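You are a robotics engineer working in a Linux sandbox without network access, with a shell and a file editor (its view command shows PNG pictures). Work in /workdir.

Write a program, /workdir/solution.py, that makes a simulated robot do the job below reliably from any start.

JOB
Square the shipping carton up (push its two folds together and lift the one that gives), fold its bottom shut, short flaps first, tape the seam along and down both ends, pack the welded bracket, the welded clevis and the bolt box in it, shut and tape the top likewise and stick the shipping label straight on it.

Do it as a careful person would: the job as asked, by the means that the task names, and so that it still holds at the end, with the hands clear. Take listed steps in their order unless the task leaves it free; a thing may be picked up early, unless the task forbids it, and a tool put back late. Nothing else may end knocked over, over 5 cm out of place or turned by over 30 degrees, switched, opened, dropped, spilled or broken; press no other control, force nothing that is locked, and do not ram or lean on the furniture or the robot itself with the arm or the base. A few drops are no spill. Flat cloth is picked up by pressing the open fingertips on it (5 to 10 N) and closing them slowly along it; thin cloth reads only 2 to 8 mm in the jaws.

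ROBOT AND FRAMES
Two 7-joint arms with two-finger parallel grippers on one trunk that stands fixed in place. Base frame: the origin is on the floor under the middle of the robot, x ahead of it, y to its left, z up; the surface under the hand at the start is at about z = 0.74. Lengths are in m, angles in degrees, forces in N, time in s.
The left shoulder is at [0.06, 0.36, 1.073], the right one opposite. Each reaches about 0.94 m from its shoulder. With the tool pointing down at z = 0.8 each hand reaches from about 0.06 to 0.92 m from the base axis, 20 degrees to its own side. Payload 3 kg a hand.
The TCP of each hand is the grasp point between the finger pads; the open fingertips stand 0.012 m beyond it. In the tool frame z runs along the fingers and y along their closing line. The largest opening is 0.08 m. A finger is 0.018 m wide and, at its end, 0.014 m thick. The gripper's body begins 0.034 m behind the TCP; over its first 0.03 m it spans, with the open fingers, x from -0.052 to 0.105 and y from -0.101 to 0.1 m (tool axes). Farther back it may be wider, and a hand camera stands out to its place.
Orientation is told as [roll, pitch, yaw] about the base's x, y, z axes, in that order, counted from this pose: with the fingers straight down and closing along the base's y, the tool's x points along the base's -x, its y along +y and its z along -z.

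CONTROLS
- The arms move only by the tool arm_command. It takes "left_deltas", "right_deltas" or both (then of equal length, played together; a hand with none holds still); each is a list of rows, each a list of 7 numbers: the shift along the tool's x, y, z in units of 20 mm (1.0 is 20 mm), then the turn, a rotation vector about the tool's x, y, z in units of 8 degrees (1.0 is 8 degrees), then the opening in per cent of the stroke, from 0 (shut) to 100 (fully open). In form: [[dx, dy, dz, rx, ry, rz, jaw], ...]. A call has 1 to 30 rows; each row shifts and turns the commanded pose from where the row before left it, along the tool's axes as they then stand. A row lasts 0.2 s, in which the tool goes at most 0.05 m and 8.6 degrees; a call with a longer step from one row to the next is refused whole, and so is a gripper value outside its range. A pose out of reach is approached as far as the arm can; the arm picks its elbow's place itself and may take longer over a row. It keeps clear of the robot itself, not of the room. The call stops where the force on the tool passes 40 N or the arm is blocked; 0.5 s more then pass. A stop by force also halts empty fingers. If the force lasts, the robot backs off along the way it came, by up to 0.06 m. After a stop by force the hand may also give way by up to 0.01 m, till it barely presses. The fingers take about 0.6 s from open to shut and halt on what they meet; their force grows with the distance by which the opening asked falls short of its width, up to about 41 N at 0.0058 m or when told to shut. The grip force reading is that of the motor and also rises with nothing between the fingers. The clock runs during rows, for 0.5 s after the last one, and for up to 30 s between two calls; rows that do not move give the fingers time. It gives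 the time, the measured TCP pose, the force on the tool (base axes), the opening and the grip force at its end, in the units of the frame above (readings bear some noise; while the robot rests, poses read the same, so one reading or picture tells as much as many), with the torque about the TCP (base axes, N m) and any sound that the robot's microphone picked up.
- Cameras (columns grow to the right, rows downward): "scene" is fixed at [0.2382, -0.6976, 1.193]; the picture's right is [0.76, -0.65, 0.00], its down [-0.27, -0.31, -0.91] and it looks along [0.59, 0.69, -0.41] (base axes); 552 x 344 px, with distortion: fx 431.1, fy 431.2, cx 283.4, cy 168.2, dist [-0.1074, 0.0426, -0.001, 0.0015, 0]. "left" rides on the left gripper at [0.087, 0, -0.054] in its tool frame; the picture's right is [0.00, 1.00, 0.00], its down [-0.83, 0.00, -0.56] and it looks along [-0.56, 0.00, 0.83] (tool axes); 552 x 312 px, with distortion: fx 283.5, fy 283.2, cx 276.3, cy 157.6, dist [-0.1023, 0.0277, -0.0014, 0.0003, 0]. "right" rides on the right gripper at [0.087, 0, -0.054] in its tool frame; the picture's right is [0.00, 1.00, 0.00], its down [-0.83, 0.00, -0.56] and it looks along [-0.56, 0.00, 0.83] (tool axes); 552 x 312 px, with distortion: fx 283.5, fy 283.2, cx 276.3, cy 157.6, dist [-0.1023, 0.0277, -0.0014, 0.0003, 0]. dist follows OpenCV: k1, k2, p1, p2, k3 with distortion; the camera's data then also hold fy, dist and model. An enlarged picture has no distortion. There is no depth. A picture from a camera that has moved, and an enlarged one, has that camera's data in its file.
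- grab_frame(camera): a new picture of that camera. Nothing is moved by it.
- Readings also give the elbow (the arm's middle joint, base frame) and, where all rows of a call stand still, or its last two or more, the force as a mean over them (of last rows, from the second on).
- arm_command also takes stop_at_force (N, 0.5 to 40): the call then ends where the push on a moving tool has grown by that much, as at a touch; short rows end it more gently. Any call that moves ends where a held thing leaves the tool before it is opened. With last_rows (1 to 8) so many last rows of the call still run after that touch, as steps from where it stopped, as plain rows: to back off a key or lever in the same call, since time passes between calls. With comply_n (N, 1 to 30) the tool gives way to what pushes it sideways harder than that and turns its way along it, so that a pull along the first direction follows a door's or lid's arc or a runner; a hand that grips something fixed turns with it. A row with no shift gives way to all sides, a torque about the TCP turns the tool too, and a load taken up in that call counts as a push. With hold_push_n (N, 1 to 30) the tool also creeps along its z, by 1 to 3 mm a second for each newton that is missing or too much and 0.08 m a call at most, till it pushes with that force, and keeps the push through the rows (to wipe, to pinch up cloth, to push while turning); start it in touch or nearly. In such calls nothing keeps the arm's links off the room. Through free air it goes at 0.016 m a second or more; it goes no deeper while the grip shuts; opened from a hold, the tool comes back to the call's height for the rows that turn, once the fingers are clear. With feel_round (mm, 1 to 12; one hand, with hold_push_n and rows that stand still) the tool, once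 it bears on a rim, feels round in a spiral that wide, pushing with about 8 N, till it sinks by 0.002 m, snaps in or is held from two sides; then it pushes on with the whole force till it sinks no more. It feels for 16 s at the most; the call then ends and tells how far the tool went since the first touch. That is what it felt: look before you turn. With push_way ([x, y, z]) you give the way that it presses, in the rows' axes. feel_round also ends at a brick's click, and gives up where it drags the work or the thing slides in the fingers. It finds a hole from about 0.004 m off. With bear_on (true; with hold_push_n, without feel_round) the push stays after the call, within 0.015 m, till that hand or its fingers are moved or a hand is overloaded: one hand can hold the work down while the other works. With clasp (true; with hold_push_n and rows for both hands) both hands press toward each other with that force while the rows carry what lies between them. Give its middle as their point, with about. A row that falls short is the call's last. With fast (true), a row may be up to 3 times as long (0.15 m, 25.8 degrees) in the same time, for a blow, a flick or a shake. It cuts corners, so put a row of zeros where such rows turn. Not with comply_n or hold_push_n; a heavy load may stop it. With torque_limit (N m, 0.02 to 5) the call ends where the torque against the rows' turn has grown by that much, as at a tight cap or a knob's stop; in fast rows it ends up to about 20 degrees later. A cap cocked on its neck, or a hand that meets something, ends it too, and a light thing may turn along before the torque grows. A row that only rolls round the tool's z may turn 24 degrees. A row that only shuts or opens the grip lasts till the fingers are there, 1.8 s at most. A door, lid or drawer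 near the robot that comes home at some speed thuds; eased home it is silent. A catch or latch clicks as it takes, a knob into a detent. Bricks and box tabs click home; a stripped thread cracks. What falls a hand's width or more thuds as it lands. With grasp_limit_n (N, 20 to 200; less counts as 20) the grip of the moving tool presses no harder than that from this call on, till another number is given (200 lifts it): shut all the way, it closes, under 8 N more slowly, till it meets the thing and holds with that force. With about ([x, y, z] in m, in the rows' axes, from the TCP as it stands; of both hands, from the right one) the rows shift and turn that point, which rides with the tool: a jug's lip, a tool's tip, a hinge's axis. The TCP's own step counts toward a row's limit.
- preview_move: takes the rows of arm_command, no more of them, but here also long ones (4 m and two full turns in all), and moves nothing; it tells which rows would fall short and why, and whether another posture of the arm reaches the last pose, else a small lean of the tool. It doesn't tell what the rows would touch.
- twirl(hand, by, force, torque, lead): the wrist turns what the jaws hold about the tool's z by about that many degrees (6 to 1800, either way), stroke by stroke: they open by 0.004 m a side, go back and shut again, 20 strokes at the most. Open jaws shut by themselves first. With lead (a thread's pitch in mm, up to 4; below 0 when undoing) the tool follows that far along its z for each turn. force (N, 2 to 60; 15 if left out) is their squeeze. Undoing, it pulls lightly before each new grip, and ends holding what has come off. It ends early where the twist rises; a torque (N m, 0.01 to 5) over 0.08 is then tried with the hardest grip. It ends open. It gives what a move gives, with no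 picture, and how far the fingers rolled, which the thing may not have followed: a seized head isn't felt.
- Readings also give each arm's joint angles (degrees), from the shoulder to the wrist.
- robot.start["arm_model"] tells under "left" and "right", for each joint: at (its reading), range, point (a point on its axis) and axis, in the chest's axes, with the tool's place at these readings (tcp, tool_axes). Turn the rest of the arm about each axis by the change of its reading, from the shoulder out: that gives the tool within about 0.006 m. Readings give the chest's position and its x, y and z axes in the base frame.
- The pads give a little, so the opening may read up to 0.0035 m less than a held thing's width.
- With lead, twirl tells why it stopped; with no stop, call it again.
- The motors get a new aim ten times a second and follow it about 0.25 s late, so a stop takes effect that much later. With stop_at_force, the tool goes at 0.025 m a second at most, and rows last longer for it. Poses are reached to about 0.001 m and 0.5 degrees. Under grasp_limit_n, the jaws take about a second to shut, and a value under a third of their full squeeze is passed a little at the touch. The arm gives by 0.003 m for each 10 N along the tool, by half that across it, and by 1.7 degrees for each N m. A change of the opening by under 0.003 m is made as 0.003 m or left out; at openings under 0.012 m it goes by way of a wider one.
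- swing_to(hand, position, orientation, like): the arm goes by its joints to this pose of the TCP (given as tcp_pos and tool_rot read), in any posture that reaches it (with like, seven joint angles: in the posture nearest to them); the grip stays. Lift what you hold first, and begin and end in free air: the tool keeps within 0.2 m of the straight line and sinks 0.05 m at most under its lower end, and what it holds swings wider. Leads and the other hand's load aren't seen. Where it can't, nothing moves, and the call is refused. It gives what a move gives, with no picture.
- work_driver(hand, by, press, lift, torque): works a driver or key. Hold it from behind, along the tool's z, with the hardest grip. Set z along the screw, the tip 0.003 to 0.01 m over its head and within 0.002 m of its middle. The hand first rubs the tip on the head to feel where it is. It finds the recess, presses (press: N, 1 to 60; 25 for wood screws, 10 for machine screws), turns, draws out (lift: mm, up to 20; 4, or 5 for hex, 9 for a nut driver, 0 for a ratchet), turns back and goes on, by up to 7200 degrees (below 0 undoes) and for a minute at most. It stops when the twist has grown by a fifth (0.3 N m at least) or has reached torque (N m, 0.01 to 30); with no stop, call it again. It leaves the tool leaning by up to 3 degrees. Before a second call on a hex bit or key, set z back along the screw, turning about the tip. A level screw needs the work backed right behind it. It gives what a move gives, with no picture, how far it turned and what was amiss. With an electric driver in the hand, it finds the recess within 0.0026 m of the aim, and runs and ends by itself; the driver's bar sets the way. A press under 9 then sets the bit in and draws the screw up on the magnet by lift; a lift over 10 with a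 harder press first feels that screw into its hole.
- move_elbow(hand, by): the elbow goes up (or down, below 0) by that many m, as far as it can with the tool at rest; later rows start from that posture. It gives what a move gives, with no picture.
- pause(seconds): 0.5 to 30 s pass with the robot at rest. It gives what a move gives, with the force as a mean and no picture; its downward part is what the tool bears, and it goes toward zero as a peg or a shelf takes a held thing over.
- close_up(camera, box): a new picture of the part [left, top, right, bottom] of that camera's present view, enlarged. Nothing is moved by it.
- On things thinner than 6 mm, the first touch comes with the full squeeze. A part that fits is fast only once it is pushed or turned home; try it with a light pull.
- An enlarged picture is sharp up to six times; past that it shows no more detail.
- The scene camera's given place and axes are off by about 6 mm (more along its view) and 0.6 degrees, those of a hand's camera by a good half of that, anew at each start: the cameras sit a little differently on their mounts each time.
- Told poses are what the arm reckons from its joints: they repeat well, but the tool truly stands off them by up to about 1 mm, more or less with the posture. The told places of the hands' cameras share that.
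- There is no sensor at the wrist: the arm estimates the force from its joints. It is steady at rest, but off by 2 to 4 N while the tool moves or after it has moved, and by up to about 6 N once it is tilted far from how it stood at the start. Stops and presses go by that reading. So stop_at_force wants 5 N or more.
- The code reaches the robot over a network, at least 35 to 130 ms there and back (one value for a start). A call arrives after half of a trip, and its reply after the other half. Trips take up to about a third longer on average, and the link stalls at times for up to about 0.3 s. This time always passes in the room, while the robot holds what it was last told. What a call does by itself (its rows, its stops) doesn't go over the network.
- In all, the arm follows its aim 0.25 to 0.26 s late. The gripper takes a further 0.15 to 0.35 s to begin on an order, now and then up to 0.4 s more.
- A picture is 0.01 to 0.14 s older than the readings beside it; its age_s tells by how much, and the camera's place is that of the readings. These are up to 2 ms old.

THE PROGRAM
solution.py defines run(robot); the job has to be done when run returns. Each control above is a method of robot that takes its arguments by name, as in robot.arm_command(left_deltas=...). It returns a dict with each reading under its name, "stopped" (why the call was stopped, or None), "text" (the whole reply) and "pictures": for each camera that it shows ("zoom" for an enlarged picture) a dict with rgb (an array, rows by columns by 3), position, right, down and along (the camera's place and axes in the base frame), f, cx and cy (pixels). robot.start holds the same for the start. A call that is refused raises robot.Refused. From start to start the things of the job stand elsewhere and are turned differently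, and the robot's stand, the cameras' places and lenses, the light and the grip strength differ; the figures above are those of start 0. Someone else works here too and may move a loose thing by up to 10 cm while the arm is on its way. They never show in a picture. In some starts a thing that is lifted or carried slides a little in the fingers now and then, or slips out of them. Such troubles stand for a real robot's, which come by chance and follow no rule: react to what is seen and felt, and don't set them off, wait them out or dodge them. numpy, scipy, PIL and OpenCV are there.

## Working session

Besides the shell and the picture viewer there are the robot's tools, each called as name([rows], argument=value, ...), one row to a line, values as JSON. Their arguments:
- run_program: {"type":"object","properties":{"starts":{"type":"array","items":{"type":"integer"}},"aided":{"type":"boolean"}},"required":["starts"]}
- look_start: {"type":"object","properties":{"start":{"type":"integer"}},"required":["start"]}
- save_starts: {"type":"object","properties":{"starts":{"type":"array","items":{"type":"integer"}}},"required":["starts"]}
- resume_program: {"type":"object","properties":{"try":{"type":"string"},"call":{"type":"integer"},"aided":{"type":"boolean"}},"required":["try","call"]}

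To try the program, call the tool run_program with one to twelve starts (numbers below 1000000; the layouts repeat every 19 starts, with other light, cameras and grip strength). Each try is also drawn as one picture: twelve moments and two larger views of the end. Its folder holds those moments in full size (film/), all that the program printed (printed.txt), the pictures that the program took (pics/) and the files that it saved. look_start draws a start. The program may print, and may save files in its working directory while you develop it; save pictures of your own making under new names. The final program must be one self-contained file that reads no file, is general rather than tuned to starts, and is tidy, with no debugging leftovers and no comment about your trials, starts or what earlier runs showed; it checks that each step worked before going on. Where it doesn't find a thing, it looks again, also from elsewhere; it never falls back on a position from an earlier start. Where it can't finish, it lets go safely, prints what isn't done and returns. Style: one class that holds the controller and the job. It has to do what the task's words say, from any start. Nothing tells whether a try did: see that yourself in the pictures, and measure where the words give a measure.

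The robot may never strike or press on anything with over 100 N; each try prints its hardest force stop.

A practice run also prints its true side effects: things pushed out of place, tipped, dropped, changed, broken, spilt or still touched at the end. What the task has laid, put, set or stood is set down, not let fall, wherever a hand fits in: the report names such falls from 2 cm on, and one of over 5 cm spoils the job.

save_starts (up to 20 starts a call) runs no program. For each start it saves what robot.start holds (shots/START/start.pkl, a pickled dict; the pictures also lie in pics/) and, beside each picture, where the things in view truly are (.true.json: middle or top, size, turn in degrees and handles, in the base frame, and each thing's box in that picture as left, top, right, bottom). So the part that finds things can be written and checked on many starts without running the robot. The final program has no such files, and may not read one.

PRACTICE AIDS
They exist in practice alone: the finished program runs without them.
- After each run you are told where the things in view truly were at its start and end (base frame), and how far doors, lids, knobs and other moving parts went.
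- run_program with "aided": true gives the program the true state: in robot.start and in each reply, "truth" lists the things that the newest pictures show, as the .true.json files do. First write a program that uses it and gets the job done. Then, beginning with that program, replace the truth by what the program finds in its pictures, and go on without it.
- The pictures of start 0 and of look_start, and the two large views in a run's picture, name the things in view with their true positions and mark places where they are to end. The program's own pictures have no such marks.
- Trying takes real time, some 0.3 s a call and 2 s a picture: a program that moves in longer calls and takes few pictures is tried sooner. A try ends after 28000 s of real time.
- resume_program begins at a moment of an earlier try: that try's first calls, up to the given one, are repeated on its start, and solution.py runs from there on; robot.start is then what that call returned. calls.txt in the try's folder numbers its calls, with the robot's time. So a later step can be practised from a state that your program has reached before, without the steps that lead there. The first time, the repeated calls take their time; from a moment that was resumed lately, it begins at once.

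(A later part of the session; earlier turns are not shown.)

```bash
cd /workdir; cat src/f_job*
```

```text
    # ------------------------------------------------------------------ squaring the carton up

    def repeat(self, action, done, tries=3):
        """Does the action till done() finds that it has worked."""
        reason = "it has no effect"
        for _ in range(tries):
            try:
                action()
            except RuntimeError as trouble:
                reason = str(trouble)
                self.let_go()
            if done():
                return
        raise RuntimeError(reason)

    def let_go(self):
        """Opens the hands a little and draws them up from whatever they touch."""
        for side in SIGN:
            self.aim[side] = self.pose(side)
            self.grip(side, min(100, self.state[side + "_width"] / 0.0008 + 25))
        self.go_both(*[[shifted(self.aim[side], -0.02 * self.aim[side][1][:, 2]) for side in SIGN]], step=0.01)
        self.go_both([raised(self.aim[side], max(0.0, 1.03 - self.aim[side][0][2])) for side in SIGN], step=0.03)

    def work_spot(self):
        """Where the upright carton is worked on: in reach of both hands, and with room for its flaps by the feeder."""
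        feeder = np.vstack(placed(SHAPES["feeder"], self.places["feeder"]))
        return np.array([max(0.65, self.front_edge + 0.085), np.clip(feeder[:, 1].min() - 0.15, -0.27, -0.18), -10.0])

    def lay_out(self):
        """Draws the flat carton straight before the robot, where both hands reach its folds."""
        goal = np.array([self.front_edge + 0.085, max(self.places["carton"][1], -0.32), -90.0])
        self.clear_parts(max(goal[1] + 0.36, self.work_spot()[1] + 0.28))
        for _ in range(6):
            place = self.find_lying()
            miss = goal - place[:3]
            if np.abs(miss[:2]).max() < 0.015 and abs(miss[2]) < 7:
                return
            # The card only turns with the fingertips while it slides, so a short way is given a bow.
            bow = np.array([0.0, np.clip(abs(miss[2]) * 0.003 - np.hypot(*miss[:2]) / 2, 0.0, 0.05)])
            poses = [(np.array([*(place[:2] + miss[:2] * 1.07 * share + bow * sin(180 * share)), TABLE + 0.018]),
                      hand(place[2] + miss[2] * 1.15 * share + 270)) for share in np.linspace(0, 1, 12)]
            self.rest("left")
            self.jaw["right"] = 100
            self.travel({"right": raised(poses[0], 0.02)}, 0.9)
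            self.go("right", poses[0], step=0.004)
            self.go("right", *poses[1:], step=0.01)
            self.shift("right", UP * 0.05, step=0.02)
        raise RuntimeError("the flat carton can't be drawn into reach")

    def open_tube(self):
        """Pushes the folds together, lifts the right one and takes it over the top, well past square."""
        x, y, heading, shear = self.places["carton"]
        along, shear = way(heading), max(shear, 2.0)
        fold = np.array([x, y, TABLE]) - along * (LENGTH + WIDTH * cos(shear)) / 2

        def poses(angle, squeeze):
            away = max(0.0, 0.041 - 0.058 * cos(angle) / sin(angle)) - squeeze * max(0.0, cos(angle))
            leave = np.clip((angle - 95) / 25, 0, 1)
            left = fold - along * (0.008 + away + 0.1 * leave) + UP * (0.014 + 0.12 * leave ** 2)
            right = fold + along * (LENGTH + 0.0105) + UP * 0.014 + (WIDTH - squeeze) * (along * cos(angle) + UP * sin(angle))
            return (left, hand(heading + 180, 6)), (right, hand(heading, 6))

        self.jaw = dict.fromkeys(SIGN, 60)
        self.travel({side: raised(pose, 0.05) for side, pose in zip(SIGN, poses(shear, -0.007))}, 0.98)
        if self.go_both(poses(shear, -0.007), stop_at_force=12):
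            raise RuntimeError("a finger came down on the carton")
        self.go_both(poses(shear, 0.0))
        angle, squeeze = shear, 0.0
        schedule = [(2, 12), (2.5, 22), (5, 24), (10, 24), (15, 22), (20, 20), (27, 16), (34, 14),
                    *[(goal, 13) for goal in range(41, 98, 7)], (103, 12), (111, 10), (120, 8), (130, 6), (138, 5), (110, 5), (95, 4)]
        for goal, force in schedule:
            if goal < shear:
                continue
            push = self.force("right") @ (along * cos(angle) + UP * sin(angle))
            harder = np.clip((force - push) / 2200, -0.006, 0.008)
            self.go_both(*[poses(angle + (goal - angle) * t, squeeze + harder * t) for t in (0.25, 0.5, 0.75, 1)])
            angle, squeeze = goal, squeeze + harder
            if angle == 34 and np.linalg.norm(self.pose("right")[0] - self.pose("left")[0]) > 0.377:
                self.go_both(*[poses(back, squeeze) for back in np.linspace(34, 2, 12)], poses(2, -0.007), step=0.01)
                raise RuntimeError("the fold doesn't give")
        self.shift("right", along * 0.005 + UP * 0.03, step=0.005)

    def stand_up(self):
        """Clasps the lying tube by its ends and stands it on its top flaps."""
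        x, y, heading, _ = self.places["carton"]
        start = np.array([x, y, TABLE + 0.085])
        ahead = self.front_edge + 0.105
        end = np.array([ahead, max(self.work_spot()[1], 0.26 - np.sqrt(0.765 ** 2 - (ahead - 0.08) ** 2)), ON_FLAPS - 0.0005])
        high = [1, 1, 0] * end + UP * 0.915

        def hold(centre, gap, roll, azimuth=90):
            return clasp(centre, azimuth, gap, roll, 48)

        self.jaw = dict.fromkeys(SIGN, 70)
        self.travel(dict(zip(SIGN, hold(start + UP * 0.06, 0.144, -45, heading + 180))), 0.98)
        self.go_both(hold(start, 0.129, -45, heading + 180))
        self.go_both(hold(start, 0.108, -45, heading + 180), step=0.003)
        self.go_both(hold(start + UP * 0.09, 0.108, -45, heading + 180), hold(high, 0.108, -45), step=0.02)
        self.go_both(*[hold(high, 0.108, roll) for roll in range(-39, 46, 6)])
        self.go_both(hold(end, 0.108, 45), step=0.01)
        self.level, self.places["carton"] = ON_FLAPS, np.array([ahead - 0.007, end[1], -90.0, 90.0])
        self.go_both(hold(end, 0.134, 45), step=0.005)
        self.go_both(hold(end + UP * 0.15, 0.154, 0))

    def square_up(self):
        self.lay_out()
        self.repeat(self.open_tube, lambda: self.find_lying()[3] > 70)
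        self.stand_up()

    # ------------------------------------------------------------------ folding the flaps

    def on_short(self, sign, angle, gap, radius=0.052, y=0.0):
        return on_flap(self.at(sign * (LENGTH + BOARD) / 2, y, SHORT_HINGE - LONG_HINGE), sign * way(self.heading), angle, radius, gap)

    def on_long(self, sign, angle, gap, radius, x=0.0):
        return on_flap(self.at(x, sign * (WIDTH + BOARD) / 2), sign * way(self.heading + 90), angle, radius, gap)

    def push_long(self, sign, angle, gap=0.0):
        """The pose that pushes the left (+1) or right (-1) long flap to this angle."""
        rotation = hand(self.heading + 90 * sign, np.interp(angle, (-30, 0), (35, 52)))
        return touch(rotation, *self.on_long(sign, angle, gap, np.interp(angle, (0, 55), (0.069, 0.047))))

    def crease_both_shorts(self):
        """Folds both short flaps of the crosswise tube well over at once, so that they stay leaning in."""
        def poses(angle, gap=0.0):
            rotations = {sign: hand(self.heading + 22 - 90 * sign) for sign in (-1, 1)}
            return [touch(rotation, *self.on_short(sign, angle, gap), -np.sign(sign * rotation[:, 1] @ way(self.heading)))
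                    for sign, rotation in rotations.items()]

        self.jaw = dict.fromkeys(SIGN, 100)
        self.travel(dict(zip(SIGN, poses(0, 0.013))), 1.07)
        self.go_both(poses(0), step=0.01)
        self.go_both(*[poses(angle) for angle in range(5, 121, 5)])
        self.go_both(*[poses(angle, 0.003) for angle in range(111, 54, -8)])
        self.go_both([raised(pose, 0.08) for pose in poses(55, 0.003)])

    def turn_carton(self):
        """Pinches the near long flap and slides the tube round to the work spot, its seam pointing away."""
        start, goal = self.places["carton"][:3], self.work_spot()
        arm = -way(start[2] + 90) * (WIDTH + BOARD) / 2
        steps = [start, (start[0], goal[1], start[2]), *np.linspace((start[0], goal[1], start[2]), (start[0], *goal[1:]), 17), goal]
        poses = [(np.array([x, y, 0.972]) + turn(UP, heading - start[2]) @ arm, hand(heading)) for x, y, heading in steps]
        self.rest("left")
        self.jaw["right"] = 40
        self.travel({"right": raised(poses[0], 0.05)})
        self.go("right", poses[0], step=0.02)
        self.grip("right", 0)
        self.go("right", *poses[1:], step=0.01)
        self.places["carton"] = np.array([*goal, 90.0])
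        self.grip("right", 60)
        self.shift("right", UP * 0.07)

    def shut_longs(self, start):
        """Holds the short flaps down, folds the long ones over them and leaves the left hand holding both."""
        between = self.at(0, -0.046, -0.008), hand(self.heading - 90)
        self.jaw = dict.fromkeys(SIGN, 100)
        self.travel({"left": raised(self.push_long(1, start, 0.03), 0.1), "right": raised(between, 0.14)})
        self.go_both((self.push_long(1, start, 0.01), raised(between, 0.07)), step=0.02)
        self.go("right", between, step=0.008)
        self.go("left", *[self.push_long(1, angle) for angle in np.arange(start, 65, 4)])
        self.go_both(*[(self.push_long(1, 64 + 4 * k), raised(between, 0.033 * k)) for k in (1, 2, 3, 4)])
        self.go("right", raised(self.push_long(-1, start, 0.03), 0.1), self.push_long(-1, start, 0.02), step=0.025, jaw=60)
        self.go("right", *[self.push_long(-1, angle) for angle in np.arange(start, 81, 4)], step=0.008)
        self.go_both(*[(self.push_long(1, angle), self.push_long(-1, angle)) for angle in (85, 89, 93)])
        self.press("right", self.push_long(-1, 93), 9)
        self.go("left", *[self.push_long(1, angle, 0.003) for angle in (80, 65, 50, 35, 18)])
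        self.go("left", raised(self.push_long(1, 18, 0.01), 0.02), jaw=0)
        slanted = hand(self.heading + 150, 25)
        finger = np.sign(slanted[:, 1] @ way(self.heading + 90))
        self.go("left", *[touch(slanted, *self.on_long(1, angle, gap, 0.056, -0.07), finger, 0)
                          for angle, gap in [(18, 0.012), *((angle, 0) for angle in range(18, 89, 5))]])
        across = self.at(-0.075, 0, 0.002) - slanted @ [0.009, 0, 0.012], slanted
        self.go("left", raised(across, 0.001), jaw=45, step=0.005)
        self.press("left", across, 11)
        self.shift("right", [0, -0.02, 0.1], step=0.02)

    def fold_bottom(self):
        self.find_standing(0, 0)
        self.crease_both_shorts()
        self.find_standing(58, 0)
        self.turn_carton()
        self.find_standing(58, 0)
        self.shut_longs(0)

    def crease_each_short(self):
        """Folds the short flaps of the packed carton well over in turn, while the left hand holds its rim."""
        def pose(sign, angle, gap=0.0):
            return touch(hand(self.heading + 180), *self.on_short(sign, angle, gap, np.interp(angle, (0, 50), (0.066, 0.052)), -0.025))

        rim = touch(hand(self.heading + 90, 45), self.at(0, 0.074, 0.002), UP)
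        self.jaw = {"left": 5, "right": 60}
        self.travel({"left": raised(rim, 0.01)})
        self.go("left", raised(rim, -0.009), step=0.004)
        for sign in (-1, 1):
            self.travel({"right": pose(sign, 0, 0.012)}, 0.96)
            self.go("right", *[pose(sign, angle) for angle in range(0, 121, 5)])
            self.go("right", *[pose(sign, angle, 0.004) for angle in range(107, 54, -13)])
        self.go_both([raised(self.aim[side], 0.1) for side in SIGN])

    def raise_longs(self):
        """Brings the spread long flaps upright, from where they spring back only a little."""
        def poses(outward, gap=0.0):
            if outward < 35:
                return [touch(hand(self.heading + 90 * sign, 35), *self.on_long(sign, -outward, gap, 0.066)) for sign in (1, -1)]
            rotations = {sign: hand(self.heading + 90 * sign, 35) for sign in (1, -1)}
            return [(self.on_long(sign, -outward, -BOARD / 2, FLAP)[0] + sign * way(self.heading + 90) * (gap - 0.001)
                     - rotation @ [-0.009, 0, 0.003], rotation) for sign, rotation in rotations.items()]

        self.jaw = dict.fromkeys(SIGN, 80)
        self.travel(dict(zip(SIGN, poses(78, 0.013))), 0.97, step=0.03)
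        self.go_both(*[poses(outward) for outward in np.linspace(78, 0, 20)])
        self.go_both(*[poses(outward, outward / 4400) for outward in np.linspace(6, 35, 6)])
        self.go_both([raised(pose, 0.08) for pose in poses(35, 0.008)])

    def fold_top(self):
        self.find_standing(0, -78)
        self.rest("left", "right")
        self.crease_each_short()
        self.raise_longs()
        self.find_standing(60, -27)
        self.shut_longs(-32)

    # ------------------------------------------------------------------ taping

    def gun_pose(self, x, h, pitch, normal=90, force=0.0, point=ROLLER, y=0.0):
        """The pose that puts a point of the gun at (x, h) over the seam and presses with force against the normal."""
        outward = np.array([cos(normal), sin(normal)])
        frame = np.array([[-sin(pitch), cos(pitch)], [cos(pitch), sin(pitch)]])
        lever = frame @ point
        across = np.array([-lever[1], lever[0]])
        give = force * (0.00042 * outward + 0.022 * across * (across @ outward))
        x, h = np.array([x, h]) - give - lever
        rotation = axes(UP * cos(pitch) - way(self.heading) * sin(pitch), way(self.heading + 90))
        return self.at(x, y, h + 0.0005), turn(rotation[:, 1], -GUN_LEAN) @ rotation

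    def take_gun(self):
        """Grips the gun by its handle and lifts it; gives the grasp."""
        x, y, heading = self.find("gun", "right")
        grasp = np.array([x, y, TABLE]) + turn(UP, heading) @ GUN_GRIP, hand(heading + 180, GUN_LEAN)
        self.jaw["right"] = 100
        self.travel({"right": raised(grasp, 0.06)}, 0.92)
        self.go("right", grasp, stop_at_force=12)
        self.grip("right", 0)
        self.shift("right", UP * 0.2, step=0.03)
        return grasp

    def draw_tape(self):
        """Rolls the tape up the far end, along the seam and down the near end, and cuts it there."""
        gun = self.gun_pose
        self.go("right", (self.at(-0.03, -0.22) * [1, 1, 0] + UP * 1.03, gun(0, 0, 60)[1]), gun(0.135, 0.08, 5, y=-0.1),
                gun(0.14, 0.03, -5))
        self.go("right", gun(0.135, -0.07, -10), gun(0.1235, -0.07, -10, 0, 8), step=0.008)
        self.go("right", gun(0.1235, -0.002, -10, 0, 8), step=0.008)
        self.go("right", *[gun(0.111 + 0.0125 * cos(a), 0.0125 * sin(a), -10, a, 6) for a in range(10, 91, 10)], step=0.008)
        self.go("right", gun(0.09, 0.012, -8, 90, 8), gun(0, 0.012, 0, 90, 8), step=0.008)
        self.shift("left", UP * 0.03, step=0.01)
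        hold = touch(hand(self.heading + 90, 45), *self.on_long(1, 90, 0, 0.027))
        self.go("left", shifted(self.aim["left"], way(self.heading + 90) * 0.06), raised(hold, 0.03), jaw=100)
        self.go("left", raised(hold, -0.001), step=0.01)
        self.press("left", hold, 15)
        self.go("right", gun(-0.05, 0.012, 10, 90, 8), gun(-0.107, 0.012, 20, 90, 8), step=0.008)
        self.go("right", gun(-0.115, 0.013, 25), gun(-0.127, 0.008, 35), gun(-0.132, -0.006, 48), gun(-0.132, -0.02, 48), step=0.008)
        self.go("right", gun(-0.118, -0.02, 48), step=0.008)
        self.go("right", gun(-0.118, -0.06, 48), step=0.008)
        for pitch in (41, 33):
            self.go("right", gun(-0.1135, -0.035, pitch, 180, 6, BLADE), step=0.008)
        self.go("right", gun(-0.16, -0.05, 33), gun(-0.17, 0.05, 10), step=0.012)
        self.shift("left", UP * 0.08)
        self.go("right", gun(-0.05, 0.08, 0), gun(-0.05, 0.08, 0, y=-0.15),
                (self.at(-0.03, -0.22) * [1, 1, 0] + UP * 1.03, gun(0, 0, 60)[1]))

    def return_gun(self, grasp):
        self.go("right", raised(grasp, 0.22), raised(grasp, 0.02))
        self.go("right", raised(grasp, -0.002), stop_at_force=10)
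        self.grip("right", 100)
        self.shift("right", UP * 0.15)

    def tape(self):
        self.find_standing(90, 90, ["right"])
        grasp = self.take_gun()
        self.draw_tape()
        self.return_gun(grasp)
        self.find_standing(90, 90)

    # ------------------------------------------------------------------ packing

    def flip(self):
        """Clasps the carton by its long walls and turns it end over end onto its taped bottom."""
        goal = self.work_spot()
        start = self.at(0, 0) * [1, 1, 0] + UP * 0.845
        high, end = np.array([*goal[:2], 0.94]), np.array([*goal[:2], 0.827])

        def hold(centre, gap, roll, heading=goal[2]):
            return clasp(centre, heading + 90, gap, -roll, np.interp(roll, (0, 90, 120, 180), (-60, -80, -90, -135)))

        self.rest("left", "right")
        self.jaw = dict.fromkeys(SIGN, 60)
        self.travel({side: (self.at(0, 0.22 * sign, 0.12), hand(180 + 55 * sign)) for side, sign in SIGN.items()})
        self.go_both(hold(start + UP * 0.15, 0.14, 0, self.heading), hold(start, 0.095, 0, self.heading))
        self.go_both(hold(start, 0.072, 0, self.heading), step=0.003)
        self.go_both(hold(start + UP * 0.05, 0.072, 0, self.heading), hold(high, 0.072, 0), step=0.02)
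        self.go_both(*[hold(high, 0.072, roll) for roll in range(5, 181, 5)])
        self.go_both(hold(end + UP * 0.02, 0.072, 180), step=0.015)
        self.go_both(hold(end - UP * 0.004, 0.072, 180), step=0.003, stop_at_force=6)
        self.level, self.places["carton"] = ON_BOTTOM, np.array([*goal, 90.0])
        self.go_both([shifted(self.aim[side], way(goal[2] + 90) * 0.028 * sign) for side, sign in SIGN.items()], step=0.005)
        self.go_both(hold(end + UP * 0.15, 0.13, 180))

    def spread(self):
        """Bends both long flaps far out, so that a hand can come down on the rim."""
        def poses(outward, gap=0.0):
            contacts = {sign: self.on_long(sign, -outward, -BOARD - gap, 0.058) for sign in (1, -1)}
            return [touch(hand(self.heading + 90 * sign, 22), point, -normal) for sign, (point, normal) in contacts.items()]

        self.jaw = dict.fromkeys(SIGN, 80)
        self.travel(dict(zip(SIGN, poses(0, 0.012))), 0.98, step=0.03)
        self.go_both(*[poses(outward) for outward in range(0, 146, 5)])
        self.go_both(*[poses(outward) for outward in range(138, 84, -7)])
        self.go_both([raised(pose, 0.08) for pose in poses(89)])

    def put_in(self, name):
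        """Brings a part into the right hand's reach, takes it and lowers it into its corner of the carton."""
        for _ in range(4):
            self.find(name, "left" if self.places[name][1] > 0.15 else "right")
            if self.best_grasp("right", name, self.places[name], True) is None:
                self.relay(name, self.places["carton"][1] + 0.28)
                continue
            self.rest("left")
            if self.pick("right", name, True) is not None:
                break
        else:
            raise RuntimeError(f"the {name} can't be brought into reach")
        x, y, azimuth = {"bracket": (0.046, 0.029, 180), "clevis": (0.044, -0.033, 180), "bolt box": (-0.046, 0, 0)}[name]
        pose = self.at(x, y, -0.036), hand(self.heading + azimuth)
        self.travel({"right": raised(pose, 0.12)}, 0.97, step=0.03)
        self.go("right", raised(pose, 0.03), step=0.02)
        self.go("right", pose, step=0.004)
        self.grip("right", (PARTS[name][0] + 0.01) / 0.0008)
        self.shift("right", UP * 0.17, step=0.03)
        del self.places[name]

    def turn_over(self):
        self.flip()
        self.find_standing(0, 0)
        self.spread()

    def pack(self):
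        for name in PARTS:
            self.find_standing(0, -78)
            self.put_in(name)

    # ------------------------------------------------------------------ labelling

    def label(self):
        """Peels the label off its feeder, lays it along the seam, far end first, and presses it on."""
        self.rest("right")
        place = self.find("feeder", "left")
        heading = place[2]
        hinge = np.array([place[0], place[1], TABLE + LABEL_HEIGHT + 0.001]) - way(heading) * PANEL / 2
        grasp = pinch(hinge, heading, 36, 0.022)
        self.jaw["left"] = 60
        self.travel({"left": shifted(grasp, -way(heading) * 0.07 + UP * 0.06)})
        self.go("left", shifted(grasp, -way(heading) * 0.05), step=0.02)
        self.go("left", grasp, step=0.01)
        self.grip("left", 0)
        self.go("left", *[shifted(grasp, -way(heading) * back + UP * up) for back, up in ((0.005, 0.02), (0.015, 0.05), (0.03, 0.12))], step=0.01)

        def lay(slope):
            hinge = self.at(1.5 * PANEL, 0, 0.002) + 2 * PANEL * (UP * sin(slope) - way(self.heading) * cos(slope))
            return pinch(hinge, self.heading, np.interp(slope, (0, 50), (55, 33)), 0.026)

        self.go("left", raised(lay(50), 0.06))
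        self.go("left", raised(lay(50), 0.01), step=0.02)
        self.go("left", *[lay(slope) for slope in range(50, -1, -5)], step=0.005)
        self.grip("left", 12)
        self.shift("left", -0.036 * self.aim["left"][1][:, 2], step=0.004)
        self.shift("left", [-0.03, 0, 0.06])
        self.rest("left")
        self.jaw["right"] = 50
        for panel in (1, 0, -1):
            pad = touch(hand(self.heading + 180), self.at(panel * PANEL, 0, 0.002), UP)
            self.travel({"right": raised(pad, 0.006)}, 0.88, step=0.02)
            self.go("right", raised(pad, -0.004), step=0.002)
        self.shift("right", UP * 0.05, step=0.02)

    def steps(self):
        return [("look round", self.survey), ("square the carton up", self.square_up),
                ("fold the bottom shut", self.fold_bottom), ("tape the bottom", self.tape),
                ("turn the carton over", self.turn_over), ("pack the parts", self.pack),
                ("fold the top shut", self.fold_top), ("tape the top", self.tape), ("stick the label on", self.label)]

    def work(self):
        steps = self.steps()
        for index, (_, step) in enumerate(steps):
            try:
                step()
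            except (RuntimeError, self.robot.Refused) as trouble:
                print(f"Stopped, since {trouble}. Not done: " + ", ".join(name for name, _ in steps[index:]))
                self.let_go()
                break
        self.rest("left", "right")


def run(robot):
    Packer(robot).work()
```

```bash
cd /workdir; cat src/c_vision* src/d_find* src/e_parts*
```

```text
    # ------------------------------------------------------------------ seeing

    def shoot(self, side):
        """A new picture of that hand's camera: undistorted, as tint and light, with the hands masked out."""
        picture = self.robot.grab_frame(camera=side)["pictures"][side]
        lens = np.array([[picture["f"], 0, picture["cx"]], [0, picture.get("fy", picture["f"]), picture["cy"]], [0, 0, 1]])
        rgb = cv2.undistort(np.asarray(picture["rgb"], np.float32), lens, np.array(picture.get("dist", [0.0] * 5)))
        rgb = cv2.GaussianBlur(rgb, (0, 0), 0.8) + 4
        light = rgb[..., 1]
        tint = np.log(rgb[..., ::2] / light[..., None])
        if side not in self.grey:
            table = (light > np.median(light)) & (np.abs(tint - [0.03, -0.07]).max(axis=2) < 0.16)
            self.grey[side] = np.median(tint[table], axis=0), np.median(light[table])
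        view = {"side": side, "lens": lens, "origin": np.array(picture["position"]),
                "axes": np.column_stack([picture["right"], picture["down"], picture["along"]]),
                "tint": tint - self.grey[side][0], "light": light / self.grey[side][1]}
        hands = []
        for each in SIGN:
            position, rotation = self.pose(each)
            solids = hand_shape(self.state[each + "_width"])[:2 if each == side else None]
            hands += [solid @ rotation.T + position for solid in solids]
        view["open"] = cv2.dilate(self.paint(view, hands), np.ones((13, 13))) == 0
        return view

    def camera(self, view, mount=None):
        """The true place and axes of a view's camera; mount is its shift and turn on the hand."""
        mount = self.mount[view["side"]] if mount is None else mount
        return view["origin"] + view["axes"] @ mount[:3], view["axes"] @ Rotation.from_rotvec(mount[3:]).as_matrix()

    def project(self, view, points, mount=None):
        origin, frame = self.camera(view, mount)
        local = (points - origin) @ frame @ view["lens"].T
        return local[..., :2] / np.maximum(local[..., 2:], 0.02)

    def ground(self, view, pixel, height):
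        """The point at that height which shows in this pixel."""
        origin, frame = self.camera(view)
        ray = frame @ np.linalg.solve(view["lens"], [pixel[0], pixel[1], 1.0])
        return origin + ray * (height - origin[2]) / min(ray[2], -1e-3)

    def paint(self, view, solids):
        """The pixels that the solids cover."""
        canvas = np.zeros(view["light"].shape, np.uint8)
        origin, frame = self.camera(view)
        for solid in solids:
            if ((solid - origin) @ frame[:, 2]).min() > 0.005:
                hull = cv2.convexHull((self.project(view, solid) * 8).astype(np.int32))
                cv2.fillConvexPoly(canvas, hull, 1, shift=3)
        return canvas

    def sample(self, view, image, points):
        """The image's values at these points of the room; nan where they are out of sight."""
        pixels = self.project(view, points).astype(np.float32).reshape(-1, points.shape[-2], 2)
        image = np.where(view["open"], image, np.nan).astype(np.float32)
        return cv2.remap(image, pixels, None, cv2.INTER_LINEAR, borderValue=np.nan).reshape(points.shape[:-1])

    def colour(self, view, name):
        """How much each pixel looks like the named thing, from 0 to 1."""
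        if name not in view:
            tint, light = view["tint"], view["light"]
            if name == "feeder":
                share = (0.9 - light) / 0.5 * (np.abs(cv2.blur(tint, (3, 3)) - [-0.08, 0.19]).max(axis=2) < 0.14)
            elif name == "label":
                share = cv2.morphologyEx((light - 0.3) / 0.6 * (tint[..., 1] > -0.1), cv2.MORPH_CLOSE, np.ones((5, 5)))
            else:
                r, b = TINTS[name]
                size = np.hypot(r, b)
                along, aside = tint @ [r / size, b / size], tint @ [b / size, -r / size]
                share = along / size * (np.abs(aside) < 0.08 + 0.25 * along)
            share = np.clip(share, 0, 1).astype(np.float32)
            if name not in ("card", "tape", "label"):
                inside = np.zeros(share.shape, np.uint8)
                for outline in self.blobs(share * view["open"]):
                    cv2.fillPoly(inside, [cv2.convexHull(outline) if name in ("bolt box", "feeder") else outline], 1)
                share = np.maximum(share, cv2.erode(inside, np.ones((5, 5))))
            view[name] = share
        return view[name]

    @staticmethod
    def blobs(share):
        outlines = cv2.findContours((share > 0.5).astype(np.uint8), cv2.RETR_EXTERNAL, cv2.CHAIN_APPROX_SIMPLE)[0]
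        return sorted((o for o in outlines if cv2.contourArea(o) > 80), key=cv2.contourArea, reverse=True)

    def cover(self, views, name, solids):
        """Pixels of the solids that show the colour, less those that don't."""
        return sum(((2 * self.colour(view, name) - 1) * view["open"])[self.paint(view, solids) > 0].sum() for view in views)

    @staticmethod
    def silhouette(pixels, sizes):
        """Points along the outer outline of projected solids, as weights on their corners, with outward normals."""
        hulls = []
        for start, size in zip(np.cumsum([0] + sizes), sizes):
            first = start + cv2.convexHull(pixels[start:start + size].astype(np.float32), returnPoints=False).ravel()
            second = np.roll(first, -1)
            step = pixels[second] - pixels[first]
            length = np.linalg.norm(step, axis=1) + 1e-9
            normal = step[:, ::-1] * [1, -1] / length[:, None]
            hulls.append((first, second, length, normal))
        first, second, length, normal = (np.concatenate(part) for part in zip(*hulls))
        counts = np.minimum(np.round(length / 4), 150).astype(int)
        edge = np.repeat(np.arange(len(first)), counts)
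        share = (np.arange(len(edge)) - np.repeat(np.cumsum(counts) - counts, counts) + 0.5) / counts[edge]
        weights = np.zeros((len(edge), len(pixels)))
        weights[np.arange(len(edge)), first[edge]] = 1 - share
        weights[np.arange(len(edge)), second[edge]] = share
        beyond = weights @ pixels + 0.4 * normal[edge]
        outer = np.ones(len(edge), bool)
        for corners, _, _, normals in hulls:
            outer &= (beyond @ normals.T - (pixels[corners] * normals).sum(axis=1)).max(axis=1) > 0
        return weights[outer], normal[edge][outer]

    def edges(self, view, name, points, normals, reach):
        """For each outline point: is it in sight, how far out the colour ends, and how clear that edge is."""
        offsets = np.arange(-reach - 3, reach + 4)
        grid = (points[:, None] + normals[:, None] * offsets[:, None]).astype(np.float32)
        profile = cv2.remap(self.colour(view, name), grid, None, cv2.INTER_LINEAR)
        free = cv2.remap(view["open"].astype(np.float32), grid, None, cv2.INTER_NEAREST)
        windows = np.lib.stride_tricks.sliding_window_view(profile, 7, axis=1)
        fall = windows @ [0.2, 0.4, 0.4, 0, -0.4, -0.4, -0.2] * free[:, :-6] * free[:, 6:]
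        best = (fall * np.exp(-0.5 * (offsets[3:-3] / reach) ** 2)).argmax(axis=1)
        rows = np.arange(len(points))
        window = windows[rows, best]
        high, low = window[:, :3].max(axis=1), window[:, 4:].min(axis=1)
        fine = np.clip((window[:, 1:6] - low[:, None]) / (high - low + 1e-3)[:, None], 0, 1).sum(axis=1) - 2.5
        return free[:, reach] * free[:, reach + 6] > 0, best - reach + fine, fall[rows, best]

    def fit(self, views, name, model, guess, spread, calibrate=False):
        """The model's values that lay its outline on the colour's edges, and the share of the outline that matches."""
        count = len(guess)
        if calibrate:
            guess, spread = [*guess, *np.zeros(12)], [*spread, *np.tile([0.004] * 3 + [0.006] * 3, 2)]
        guess, spread = np.array(guess, float), np.array(spread, float)
        values, match = guess.copy(), 0.0
        for reach in (20, 12, 8, 5, 3, 3):
            trials = values + np.vstack([0 * spread, np.diag(spread) * 0.01])
            shapes = [model(trial[:count]) for trial in trials]
            matrix, target, seen, hits = [np.eye(len(values))], [(guess - values) / spread], 0, 0
            for view in views:
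                at = count + 6 * (view["side"] == "right")
                pixels = np.array([self.project(view, np.vstack(shape), trial[at:at + 6] if calibrate else None)
                                   for shape, trial in zip(shapes, trials)])
                weights, normals = self.silhouette(pixels[0], [len(solid) for solid in shapes[0]])
                if not len(weights):
                    continue
                visible, miss, clear = self.edges(view, name, weights @ pixels[0], normals, reach)
                good = visible & (clear > 0.35)
                trust = 0.4 * good / np.sqrt(1 + (3 * miss / reach) ** 2)
                slopes = ((weights @ (pixels[1:] - pixels[0])) * normals).sum(axis=2).T / 0.01
                matrix.append(slopes * trust[:, None])
                target.append(miss * trust)
                seen, hits = seen + visible.sum(), hits + (good & (np.abs(miss) < 2)).sum()
            values = values + spread * np.linalg.lstsq(np.vstack(matrix), np.concatenate(target), rcond=None)[0]
            match = hits / max(seen, 25)
        return values, match

    def search(self, views, name, model, guesses, spread, keep=3):
        """Fits the few guesses that cover the colour best; gives the best fit."""
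        guesses = sorted(guesses, key=lambda guess: -self.cover(views, name, model(guess)))[:keep]
        fits = [self.fit(views, name, model, guess, spread) for guess in guesses]
        return max(fits, key=lambda found: found[1], default=(None, 0.0))

    def spots(self, views, name, height):
        """Where the colour's larger blobs lie on the work top."""
        found = []
        for view in views:
            for outline in self.blobs(self.colour(view, name) * view["open"])[:6]:
                moments = cv2.moments(outline)
                point = self.ground(view, (moments["m10"] / moments["m00"], moments["m01"] / moments["m00"]), height)
                if 0.45 < point[0] < 1.0 and -0.9 < point[1] < self.left_edge + 0.02:
                    found.append(point)
        return found

    def spot(self, views, name):
        """The place (x, y, heading) of a part, the gun or the feeder in these views, or None."""
        middle, headings = {"gun": ((0.035, 0.009, 0.056), range(-60, 91, 10)),
                            "feeder": ((0.03, 0, 0.05), range(-40, 41, 20))}.get(name, ((0, 0, 0.018), range(0, 180, 15)))
        guesses = [(*(point - turn(UP, heading) @ middle)[:2], heading)
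                   for point in self.spots(views, name, TABLE + middle[2]) for heading in headings]
        place, match = self.search(views, name, lambda p: placed(SHAPES[name], p), guesses, (0.03, 0.03, 20))
        return place if match > 0.5 else None

    def spot_flat(self, views):
        """The place of the flat carton in these views, or None."""
        guesses = [(point[0], point[1] + shift, heading, 2.0) for point in self.spots(views, "card", TABLE + 0.01)
                   for heading in range(-135, -44, 10) for shift in (-0.04, 0, 0.04)]
        place, match = self.search(views, "card", lying_carton, guesses, (0.05, 0.05, 15, 0.05))
        return place if match > 0.55 else None

    def table_edge(self, views, inward, offsets, stretch):
        """The offset along inward of the straight line, beside the given stretch, where the bright top begins."""
        lines = offsets[:, None, None] * inward + stretch[:, None] * np.abs(np.cross(UP, inward)) + UP * TABLE
        steps = np.hstack([np.log(self.sample(view, view["light"], lines + inward * 0.007)
                                  / self.sample(view, view["light"], lines - inward * 0.007)) for view in views])
        rise = np.clip(np.nan_to_num(steps), -0.25, 0.25).sum(axis=1) / (np.isfinite(steps).sum(axis=1) + 10)
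        rise = np.convolve(rise, np.hanning(9), "same")
        return offsets[rise.argmax()]

    # ------------------------------------------------------------------ finding

    def scan(self):
        """Views of the whole work top, a pair at a time."""
        for left, right, azimuth in ((0.12, -0.4, 180), (-0.02, -0.62, 160), (0.3, -0.15, 200), (0.12, -0.4, 130)):
            yield self.look(left=((0.72, left), azimuth, 22, 0.45), right=((0.72, right), 360 - azimuth, 22, 0.45))

    def find(self, name, side):
        """Looks for a thing where it was last seen, and then everywhere; notes its place."""
        for _ in range(3):
            if name in self.places:
                x, y, heading = self.places[name]
                wish = {"gun": ((x - 0.02, y, TABLE + 0.03), 260 + heading, 20, 0.26),
                        "feeder": ((x, y, TABLE + 0.07), 180 + heading, 35, 0.25)}.get(name, ((x, y), 180, 20, 0.28))
                place = self.spot(self.look(**{side: wish}), name)
                if place is not None:
                    self.places[name] = place
                    if np.hypot(place[0] - x, place[1] - y) < 0.03:
                        return place
                    continue
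            self.places[name] = self.find_anywhere(name, lambda views: self.spot(views, name))
        raise RuntimeError(f"the {name} can't be made out")

    @staticmethod
    def first_sight(name, sights):
        for place in sights:
            if place is not None:
                return place
        raise RuntimeError(f"the {name} isn't to be seen")

    def find_anywhere(self, name, spot):
        return self.first_sight(name, map(spot, self.scan()))

    def view_lying(self):
        x, y = self.places["carton"][:2]
        return self.look(left=((x, y + 0.13), 90, 35, 0.4), right=((x, y - 0.08), 290, 30, 0.38))

    def find_lying(self):
        """Notes the place and the shear of the carton while it lies on a long wall."""
        for _ in range(2):
            views = self.view_lying()
            x, y, heading, _ = self.places["carton"]
            guesses = [(x + dx, y + dy, heading, shear) for dx in (-0.06, 0, 0.06) for dy in (-0.06, 0, 0.06)
                       for shear in (2, 25, 50, 80)]
            place, match = self.search(views, "card", lying_carton, [self.places["carton"], *guesses], (0.04, 0.04, 10, 15))
            if match > 0.6:
                self.places["carton"] = place
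                return place
            self.places["carton"] = self.find_anywhere("carton", self.spot_flat)
        raise RuntimeError("the lying carton can't be made out")

    def standing_carton(self, values):
        """The upright carton; values are x, y, heading, shear and the upper flaps' angles (far, left, near, right)."""
        return placed(carton_shape(values[3], values[4:], 0 if self.level == ON_FLAPS else 90), values, self.level)

    def find_standing(self, shorts, longs, sides=SIGN):
        """Notes the place of the upright carton, whose flaps should stand about at these angles; gives their angles."""
        x, y, heading = self.places["carton"][:3]
        views = []
        for slant in (0, 35, -35):
            wishes = {side: (self.at(0, 0, -0.03), 190 - 90 * SIGN[side] + slant, 45, 0.4) for side in sides}
            views += self.look(**wishes)
            guesses = [(x + dx, y + dy, heading + turned, 90, shorts, longs, shorts, longs)
                       for dx in (0, -0.05, 0.05) for dy in (0, -0.05, 0.05) for turned in (0, -20, 20)]
            values, match = self.search(views, "card", self.standing_carton, guesses, (0.03, 0.03, 10, 4, 15, 15, 15, 15))
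            if match > 0.65 and len(views) > 1:
                self.places["carton"] = values[:4]
                return values[4:]
        raise RuntimeError("the upright carton can't be made out")

    def at(self, x, y, h=0.0):
        """The point x along the upright carton, y to its left and h over its long hinges."""
        east, north, heading = self.places["carton"][:3]
        return np.array([east, north, self.level + LONG_HINGE + h]) + way(heading) * x + way(heading + 90) * y

    @property
    def heading(self):
        return self.places["carton"][2]

    def survey(self):
        """Finds the work top's edges and all things, and learns from the flat carton how the cameras sit."""
        views = next(self.scan())
        self.front_edge = self.table_edge(views, way(0), np.arange(0.44, 0.62, 0.002), np.arange(-0.5, 0.25, 0.01))
        self.left_edge = -self.table_edge(views, way(-90), np.arange(-0.58, -0.15, 0.002), np.arange(0.58, 0.86, 0.01))
        flat = self.spot_flat(views)
        self.places["carton"] = self.find_anywhere("carton", self.spot_flat) if flat is None else flat
        views += self.view_lying()
        values, match = self.fit(views, "card", lying_carton, self.places["carton"], (0.03, 0.03, 5, 0.05), calibrate=True)
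        if match > 0.6:
            self.places["carton"], self.mount["left"], self.mount["right"] = values[:4], values[4:10], values[10:]
        for name in ("gun", "feeder", *PARTS):
            place = self.spot(views, name)
            if place is None:
                self.find(name, "right" if name == "gun" else "left")
            else:
                self.places[name] = place

    # ------------------------------------------------------------------ handling the parts

    def clearance(self, points, but):
        """How far the points keep from the bounding boxes of all things but one."""
        gap = 1.0
        for name, place in self.places.items():
            if name != but:
                local = (points - [place[0], place[1], TABLE]) @ turn(UP, place[2])
                for solid in SHAPES.get(name) or CARTON_BOUNDS[self.level]:
                    gap = min(gap, np.maximum(solid.min(axis=0) - local, local - solid.max(axis=0)).max(axis=1).min())
        return gap

    def room(self, side, pose, name):
        """The clearance of a hand that is opened for the named part, at that pose and on its way there."""
        if not self.reaches(side, pose, 0.004):
            return -1.0
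        points = hand_points(PARTS[name][0] + 0.026) @ pose[1].T + pose[0]
        return min(points[:, 2].min() - TABLE, *(self.clearance(points + UP * height, name) for height in (0, 0.04, 0.08)))

    def grasps(self, name, place, packing):
        """Poses that hold a part across its width, the plainest first; for packing, those from which it hangs low enough."""
        _, deep, shallow = PARTS[name]
        if not packing:
            slide = 0.006 if name == "clevis" else 0.02
            ways = [(lean, height, aside, askew) for askew in (0, 12, -12) for aside in (0, slide, -slide)
                    for lean in (0, 20, -20, 35) for height in (deep, shallow - abs(lean) / 3000)]
        else:
            ways = [(30, 0.778, 0.025, 0), (-30, 0.778, -0.025, 0)] if name == "bolt box" else [(0, shallow, 0, 0)]
        return [(np.array([place[0], place[1], height]) + way(azimuth) * aside, hand(azimuth + askew, lean))
                for lean, height, aside, askew in ways for azimuth in 180 + wrap(place[2], 180) + np.array([0, 180])]

    def best_grasp(self, side, name, place, packing):
        """The first grasp with ample room, else the one with the most; None if there is no room."""
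        best, most = None, 0.0015
        for pose in self.grasps(name, place, packing):
            gap = self.room(side, pose, name)
            if gap > most:
                best, most = pose, gap
            if gap > 0.009:
                break
        return best

    def pick(self, side, name, packing):
        """Takes a part up after a last look from close above it; gives the grasp, or None if there is none now."""
        width = PARTS[name][0]
        for _ in range(4):
            pose = self.best_grasp(side, name, self.places[name], packing)
            if pose is None:
                return None
            self.jaw[side] = 100
            self.travel({side: raised(pose, 0.11)}, 0.98)
            before, place = self.places[name], self.spot([self.shoot(side)], name)
            self.places[name] = self.find(name, side) if place is None else place
            if place is None or np.hypot(*(place - before)[:2]) > 0.012 or abs(wrap(place[2] - before[2], 180)) > 10:
                continue
            spin = turn(UP, wrap(place[2] - before[2], 180))
            pose = spin @ (pose[0] - [*before[:2], 0]) + [*place[:2], 0], spin @ pose[1]
            self.go(side, raised(pose, 0.06), jaw=(width + 0.026) / 0.0008)
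            if not self.go(side, pose, stop_at_force=12) and abs(self.grip(side, 0) - width + 0.001) < 0.004:
                self.shift(side, UP * 0.03, step=0.01)
                return pose
            self.grip(side, (width + 0.026) / 0.0008)
            self.shift(side, UP * 0.1)
        raise RuntimeError(f"the {name} can't be gripped")

    def free_spot(self, side, name, grasp, least_y):
        """A place left of least_y where this hand can put the part, best one where the right hand can pack it from."""
        place, choices = self.places[name], []
        spin = turn(UP, wrap(200 - bearing(grasp[1][:, 0])))
        heading = wrap(place[2] + bearing(spin[:, 0]), 180)
        for x in np.arange(self.front_edge + 0.045, 0.86, 0.025):
            for y in np.arange(least_y, self.left_edge - 0.04, 0.02):
                pose = spin @ (grasp[0] - [*place[:2], 0]) + [x, y, 0], spin @ grasp[1]
                if self.reaches(side, pose, 0.015):
                    space = self.clearance(np.array([[x, y, TABLE]]), name)
                    handy = self.reaches("right", self.grasps(name, (x, y, heading), True)[0], 0.02)
                    choices.append((min(space, 0.075) + 0.012 * handy + 0.002 * y - 0.002 * x, pose, (x, y, heading)))
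        for _, pose, spot in sorted(choices, key=lambda choice: -choice[0]):
            if self.room(side, pose, name) > 0.003:
                return pose, np.array(spot)
        return None

    def relay(self, name, least_y):
        """Moves a part to a free spot left of least_y."""
        for side in SIGN:
            grasp = self.best_grasp(side, name, self.places[name], False)
            if grasp is None or self.free_spot(side, name, grasp, least_y) is None:
                continue
            self.rest(OTHER[side])
            grasp = self.pick(side, name, False)
            if grasp is not None:
                pose, spot = self.free_spot(side, name, grasp, least_y) or (grasp, self.places[name])
                self.travel({side: raised(pose, 0.015)}, 0.87 if self.level is None else 0.92)
                self.go(side, raised(pose, -0.001), stop_at_force=8)
                self.places[name] = spot
                self.grip(side, (PARTS[name][0] + 0.026) / 0.0008)
                self.shift(side, UP * 0.1)
                return
        raise RuntimeError(f"no hand can move the {name}")

    def clear_parts(self, least_y):
        """Moves the parts that are in the way of the work on the carton."""
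        for name in sorted(PARTS, key=lambda name: -self.places[name][1] if name in self.places else 0):
            if name in self.places and self.places[name][1] < least_y - 0.01 and self.places[name][0] < 0.79:
                self.repeat(lambda: self.relay(name, least_y), lambda: self.find(name, "left")[1] > least_y - 0.02)
```

```bash
cd /workdir; cat dev/code.sh dev/cfg.sh dev/build.sh dev/v.sh dev/lg.sh dev/ed.py; cat dev/exp.py; cat dev/hook.py 2>/dev/null; cat out/G.py; ls runs | tail -20
```

```text
#!/bin/bash
# code.sh stateN rundir <<code
cd /workdir; cat > out/code.py; d=$(ls -d runs/$2* | head -1); echo "{\"code\":\"/workdir/out/code.py\",\"state\":\"/workdir/$d/state$1.pkl\"}" > out/cfg.json; python3 -c "import pickle;print('$d call',pickle.load(open('$d/state$1.pkl','rb'))['n'])"; dev/build.sh
#!/bin/bash
# cfg.sh first last [rundir] : writes cfg, builds, prints the call to resume from
cd /workdir
if [ -n "$3" ]; then d=$(ls -d runs/$3* | head -1); echo "{\"first\":$1,\"last\":$2,\"state\":\"/workdir/$d/state$1.pkl\"}" > out/cfg.json; python3 -c "import pickle;print('$d call',pickle.load(open('$d/state$1.pkl','rb'))['n'])"; else echo "{\"first\":$1,\"last\":$2}" > out/cfg.json; fi
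dev/build.sh
#!/bin/bash
# build.sh [final] ; dev builds read the experiment (def exp) from dev/exp.py
cd /workdir; cat src/[a-z]_*.py > solution.py
[ "$1" = final ] || cat dev/hook.py dev/exp.py >> solution.py
python3 -m py_compile solution.py
#!/bin/bash
# contact sheet of v_*.png of the newest run
d=${RUN:-$(ls -d /workdir/runs/*/ | sort | tail -1)}; cd $d; sed 's/ q[-0-9,]*//g' log.txt | cut -c1-${W:-300} | tail -${N:-60}
python3 /workdir/dev/sheet.py /workdir/out/a.png ${1:-3} ${2:-1} $(ls v_*.png | sort)
#!/bin/bash
# lg.sh rundir [from-pattern] : log without pictures and joint angles
d=$(ls -d /workdir/runs/$1* | head -1); sed -n "/${2:-.}/,\$p" $d/log.txt | grep -v "^#[0-9]* pic\|^  File\|^    [a-z~]\|^  *[~^]" | sed 's/ q[-0-9,]*//g' | cut -c1-${W:-190}
"""from ed import R ; R(file_letter, old, new)"""
import glob
def R(letter,old,new,count=1):
    p=glob.glob(f'/workdir/src/{letter}_*.py')[0]; s=open(p).read()
    assert s.count(old)>=1,('missing',old[:60]); assert count!=1 or s.count(old)==1,('many',old[:60])
    open(p,'w').write(s.replace(old,new))
def F(letter,name,new):
    """replaces the whole method/function"""
    import re
    p=glob.glob(f'/workdir/src/{letter}_*.py')[0]; s=open(p).read()
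    m=re.search(r'^( *)def '+name+r'\(',s,re.M); ind=m.group(1)
    e=re.search(r'\n\n+(?='+ind+r'\S|\S|\Z)',s[m.start():]); end=m.start()+e.start() if e else len(s)
    open(p,'w').write(s[:m.start()]+new.strip('\n')+s[end:])
def exp(j, px, cfg):
    def watch(name):
        f = getattr(j, name)
        def wrapped(*a, **k):
            r = f(*a, **k)
            show = lambda v: None if v is None else np.round(v, 4)
            if name in ('find_lying', 'find_standing'):
                log('  >>', name, a, show(j.places['carton']), show(r) if name == 'find_standing' else '', 'match %.2f' % j.last_match)
                t = px.truth.get('shipping carton')
                if t: log('     truth', t['centre'], t['yaw'], t.get('tilt'), {k[16:].replace(' flap', ''): v['now'] for k, v in px.truth.items() if 'now' in v and 'carton' in k})
            elif name == 'search': j.last_match = r[1]
            elif name == 'spot':
                t = px.truth.get(NAMES[a[1]]); log('  >> spot', a[1], show(r), 'match %.2f' % j.last_match, 'truth', t and (t['centre'], t['yaw'], t.get('tilt')))
            return r
        setattr(j, name, wrapped)
    for name in ('find_lying', 'find_standing', 'search', 'spot'): watch(name)
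    lg = j.let_go
    def let_go(): log('  !! LET GO', traceback.format_exc()[-400:]); lg()
    j.let_go = let_go
    def T(tag, *names, cam='scene', pic=False, at=None, size=.3):
        r = px.r.grab_frame(camera=cam); px.n += 1; tr = {t['name']: t for t in r.get('truth', [])}; t = tr.get('shipping carton')
        log('  T', tag, t and (t['centre'], t['yaw'], t.get('tilt')), {k[16:].replace(' flap', ''): v['now'] for k, v in tr.items() if 'now' in v and any(n in k for n in names)}, [(k, v['centre'], v.get('yaw'), v.get('tilt')) for k, v in tr.items() if 'now' not in v and 'centre' in v and any(n in k for n in names)], 'L', j.state['left_force'], 'R', j.state['right_force'])
        p = r['pictures'][cam]
        if at is not None:
            v = np.column_stack([p['right'], p['down'], p['along']]).T @ (at - p['position']); x = v[:2] / v[2]; x = x * (1 - .1 * x @ x); u, w = p['f'] * x[0] + p['cx'], p['f'] * x[1] + p['cy']; hw = p['f'] * size / v[2] / 2; H = p['rgb'].shape[0]; hh = hw * H / 552
            p = px.r.close_up(camera=cam, box=[int(max(0, u - hw)), int(max(0, w - hh)), int(min(552, u + hw)), int(min(H, w + hh))])['pictures']['zoom']; px.n += 1
        if pic or at is not None: cv2.imwrite(f'v_{tag}.png', p['rgb'][..., ::-1])
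    j.T = T
    if cfg.get('code'):
        j.aim = {s: j.pose(s) if np.linalg.norm(j.pose(s)[0] - j.aim[s][0]) > .012 else j.aim[s] for s in SIGN}
        exec(open(cfg['code']).read(), {**globals(), 'j': j, 'self': j, 'px': px, 'T': T}); return
    steps = j.steps()
    for i in range(cfg.get('first', 0), cfg.get('last', 99) + 1):
        if i >= len(steps): break
        pickle.dump({'n': px.n, 'vars': {k: v for k, v in j.__dict__.items() if k not in ('robot', 'state') and not callable(v)}}, open(f'state{i}.pkl', 'wb'))
        log(f'==== step {i} {steps[i][0]} after call {px.n}', {k: np.round(v, 3).tolist() for k, v in j.places.items()}, j.front_edge, j.left_edge)
        steps[i][1]()
    pickle.dump({'n': px.n, 'vars': {k: v for k, v in j.__dict__.items() if k not in ('robot', 'state') and not callable(v)}}, open(f'state{i+1}.pkl', 'wb'))
    log('==== end after call', px.n)
    j.rest('left', 'right')


# ======== development hook (not part of the final program)
import pickle, sys, json, os, traceback, time
np.set_printoptions(precision=4, suppress=True, linewidth=200)
LOG = open('log.txt', 'w')
def log(*a): print(*a, file=LOG, flush=True)
def f1(v, n=1, k=1): return ','.join(f'{x*k:.{n}f}' for x in v)
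class Proxy:
    def __init__(s, robot, n=0):
        s.r = robot; s.start = robot.start; s.Refused = robot.Refused; s.n = n; s.truth = {}; s.shots = []; s.job = None
    def __getattr__(s, name):
        def call(**k):
            st = [f.name for f in traceback.extract_stack()[:-1] if f.name not in ('_run_module_as_main', '_run_code', 'run', 'move', 'go', 'go_both', 'shift', '<module>', '<listcomp>', '<dictcomp>', '<lambda>', 'wrapped', 'attempt', 'exp')]
            try: r = getattr(s.r, name)(**k)
            except s.Refused as e: log('REFUSED', name, e); raise
            s.n += 1
            if name == 'grab_frame':
                s.truth = {t['name']: t for t in r.get('truth', [])}
                s.shots.append((s.n, k['camera'], {a: b for a, b in s.job.state.items() if a not in ('pictures', 'text', 'arm_model', 'truth')}, r['pictures'][k['camera']], s.truth, st[-3:]))
                log(f"#{s.n} pic{len(s.shots)-1} {k['camera']}")
            else:
                notes = [l[:170] for l in r['text'].split('\n') if not l.startswith(('left_', 'right_', 'time_s', 'chest', 'left joints', 'right joints', 'stops so far')) and l.strip()]
                out = f"#{s.n} {r['time_s']:.0f} {'/'.join(st[-2:])}"
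                for h in SIGN:
                    if h + '_deltas' in k or k.get('hand') == h:
                        out += f" {h[0].upper()} {f1(r[h+'_tcp_pos'],0,1e3)} F{f1(r[h+'_force'],0)} w{r[h+'_width']*1e3:.1f}{'g%.0f' % r[h+'_gripper_force'] if r[h+'_gripper_force'] > 5 else ''} q{f1(r[h+'_joint angles'],0)}"
                log(out, *(['!!', *notes] if notes else []))
            return r
        return call
    def save(s):
        sh = [(n, c, st, {**p, 'rgb': cv2.imencode('.png', p['rgb'])[1]}, t, w) for n, c, st, p, t, w in s.shots]
        pickle.dump({'shots': sh, 'grey': s.job.grey, 'mount': s.job.mount}, open('shots.pkl', 'wb'))
NAMES = {'bracket': 'welded bracket', 'clevis': 'welded clevis', 'bolt box': 'bolt box', 'feeder': 'label feeder', 'gun': 'red tape gun', 'label': 'shipping label'}
def run(robot):
    cfg = json.load(open('/workdir/out/cfg.json'))
    saved = pickle.load(open(cfg['state'], 'rb')) if cfg.get('state') else None
    px = Proxy(robot, saved['n'] if saved else 0); job = Packer(px); px.job = job
    if saved: job.__dict__.update(saved['vars'])
    try: exp(job, px, cfg)
    except Exception: log(traceback.format_exc()); print(traceback.format_exc().strip().split("\n")[-1][:100])
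    finally: px.save()
gun=self.gun_pose
def G(tag,**k):
    r=px.r.grab_frame(camera='right'); px.n+=1; t=next(t for t in r['truth'] if 'gun' in t['name']); p,R=self.pose('right'); Rv=turn(R[:,1],GUN_LEAN)@R
    roller=p+Rv@[*ROLLER,0]-self.at(0,0,0.0005); c=next((t for t in r['truth'] if t['name']=='shipping carton'),None)
    log('  G',tag,'centre in hand',f1(Rv.T@(t['centre']-p),1,1e3),t['yaw'],t['tilt'],'roller',f1([roller@way(self.heading),roller[2]],1,1e3),'T %.2f'%(np.array(self.state['right_ft_torque'])@way(self.heading+90)),'L',self.state['left_force'],c and (c['centre'],c['yaw']))
    if k: T(tag,**k)
054_start57
055_start57
056_start57
057_start57
058_start57
059_start57
060_start100
060_start101
060_start102
060_start103
060_start104
060_start105
060_start106
060_start107
060_start108
060_start109
061_start57
062_start57
063_start57
064_start57
```

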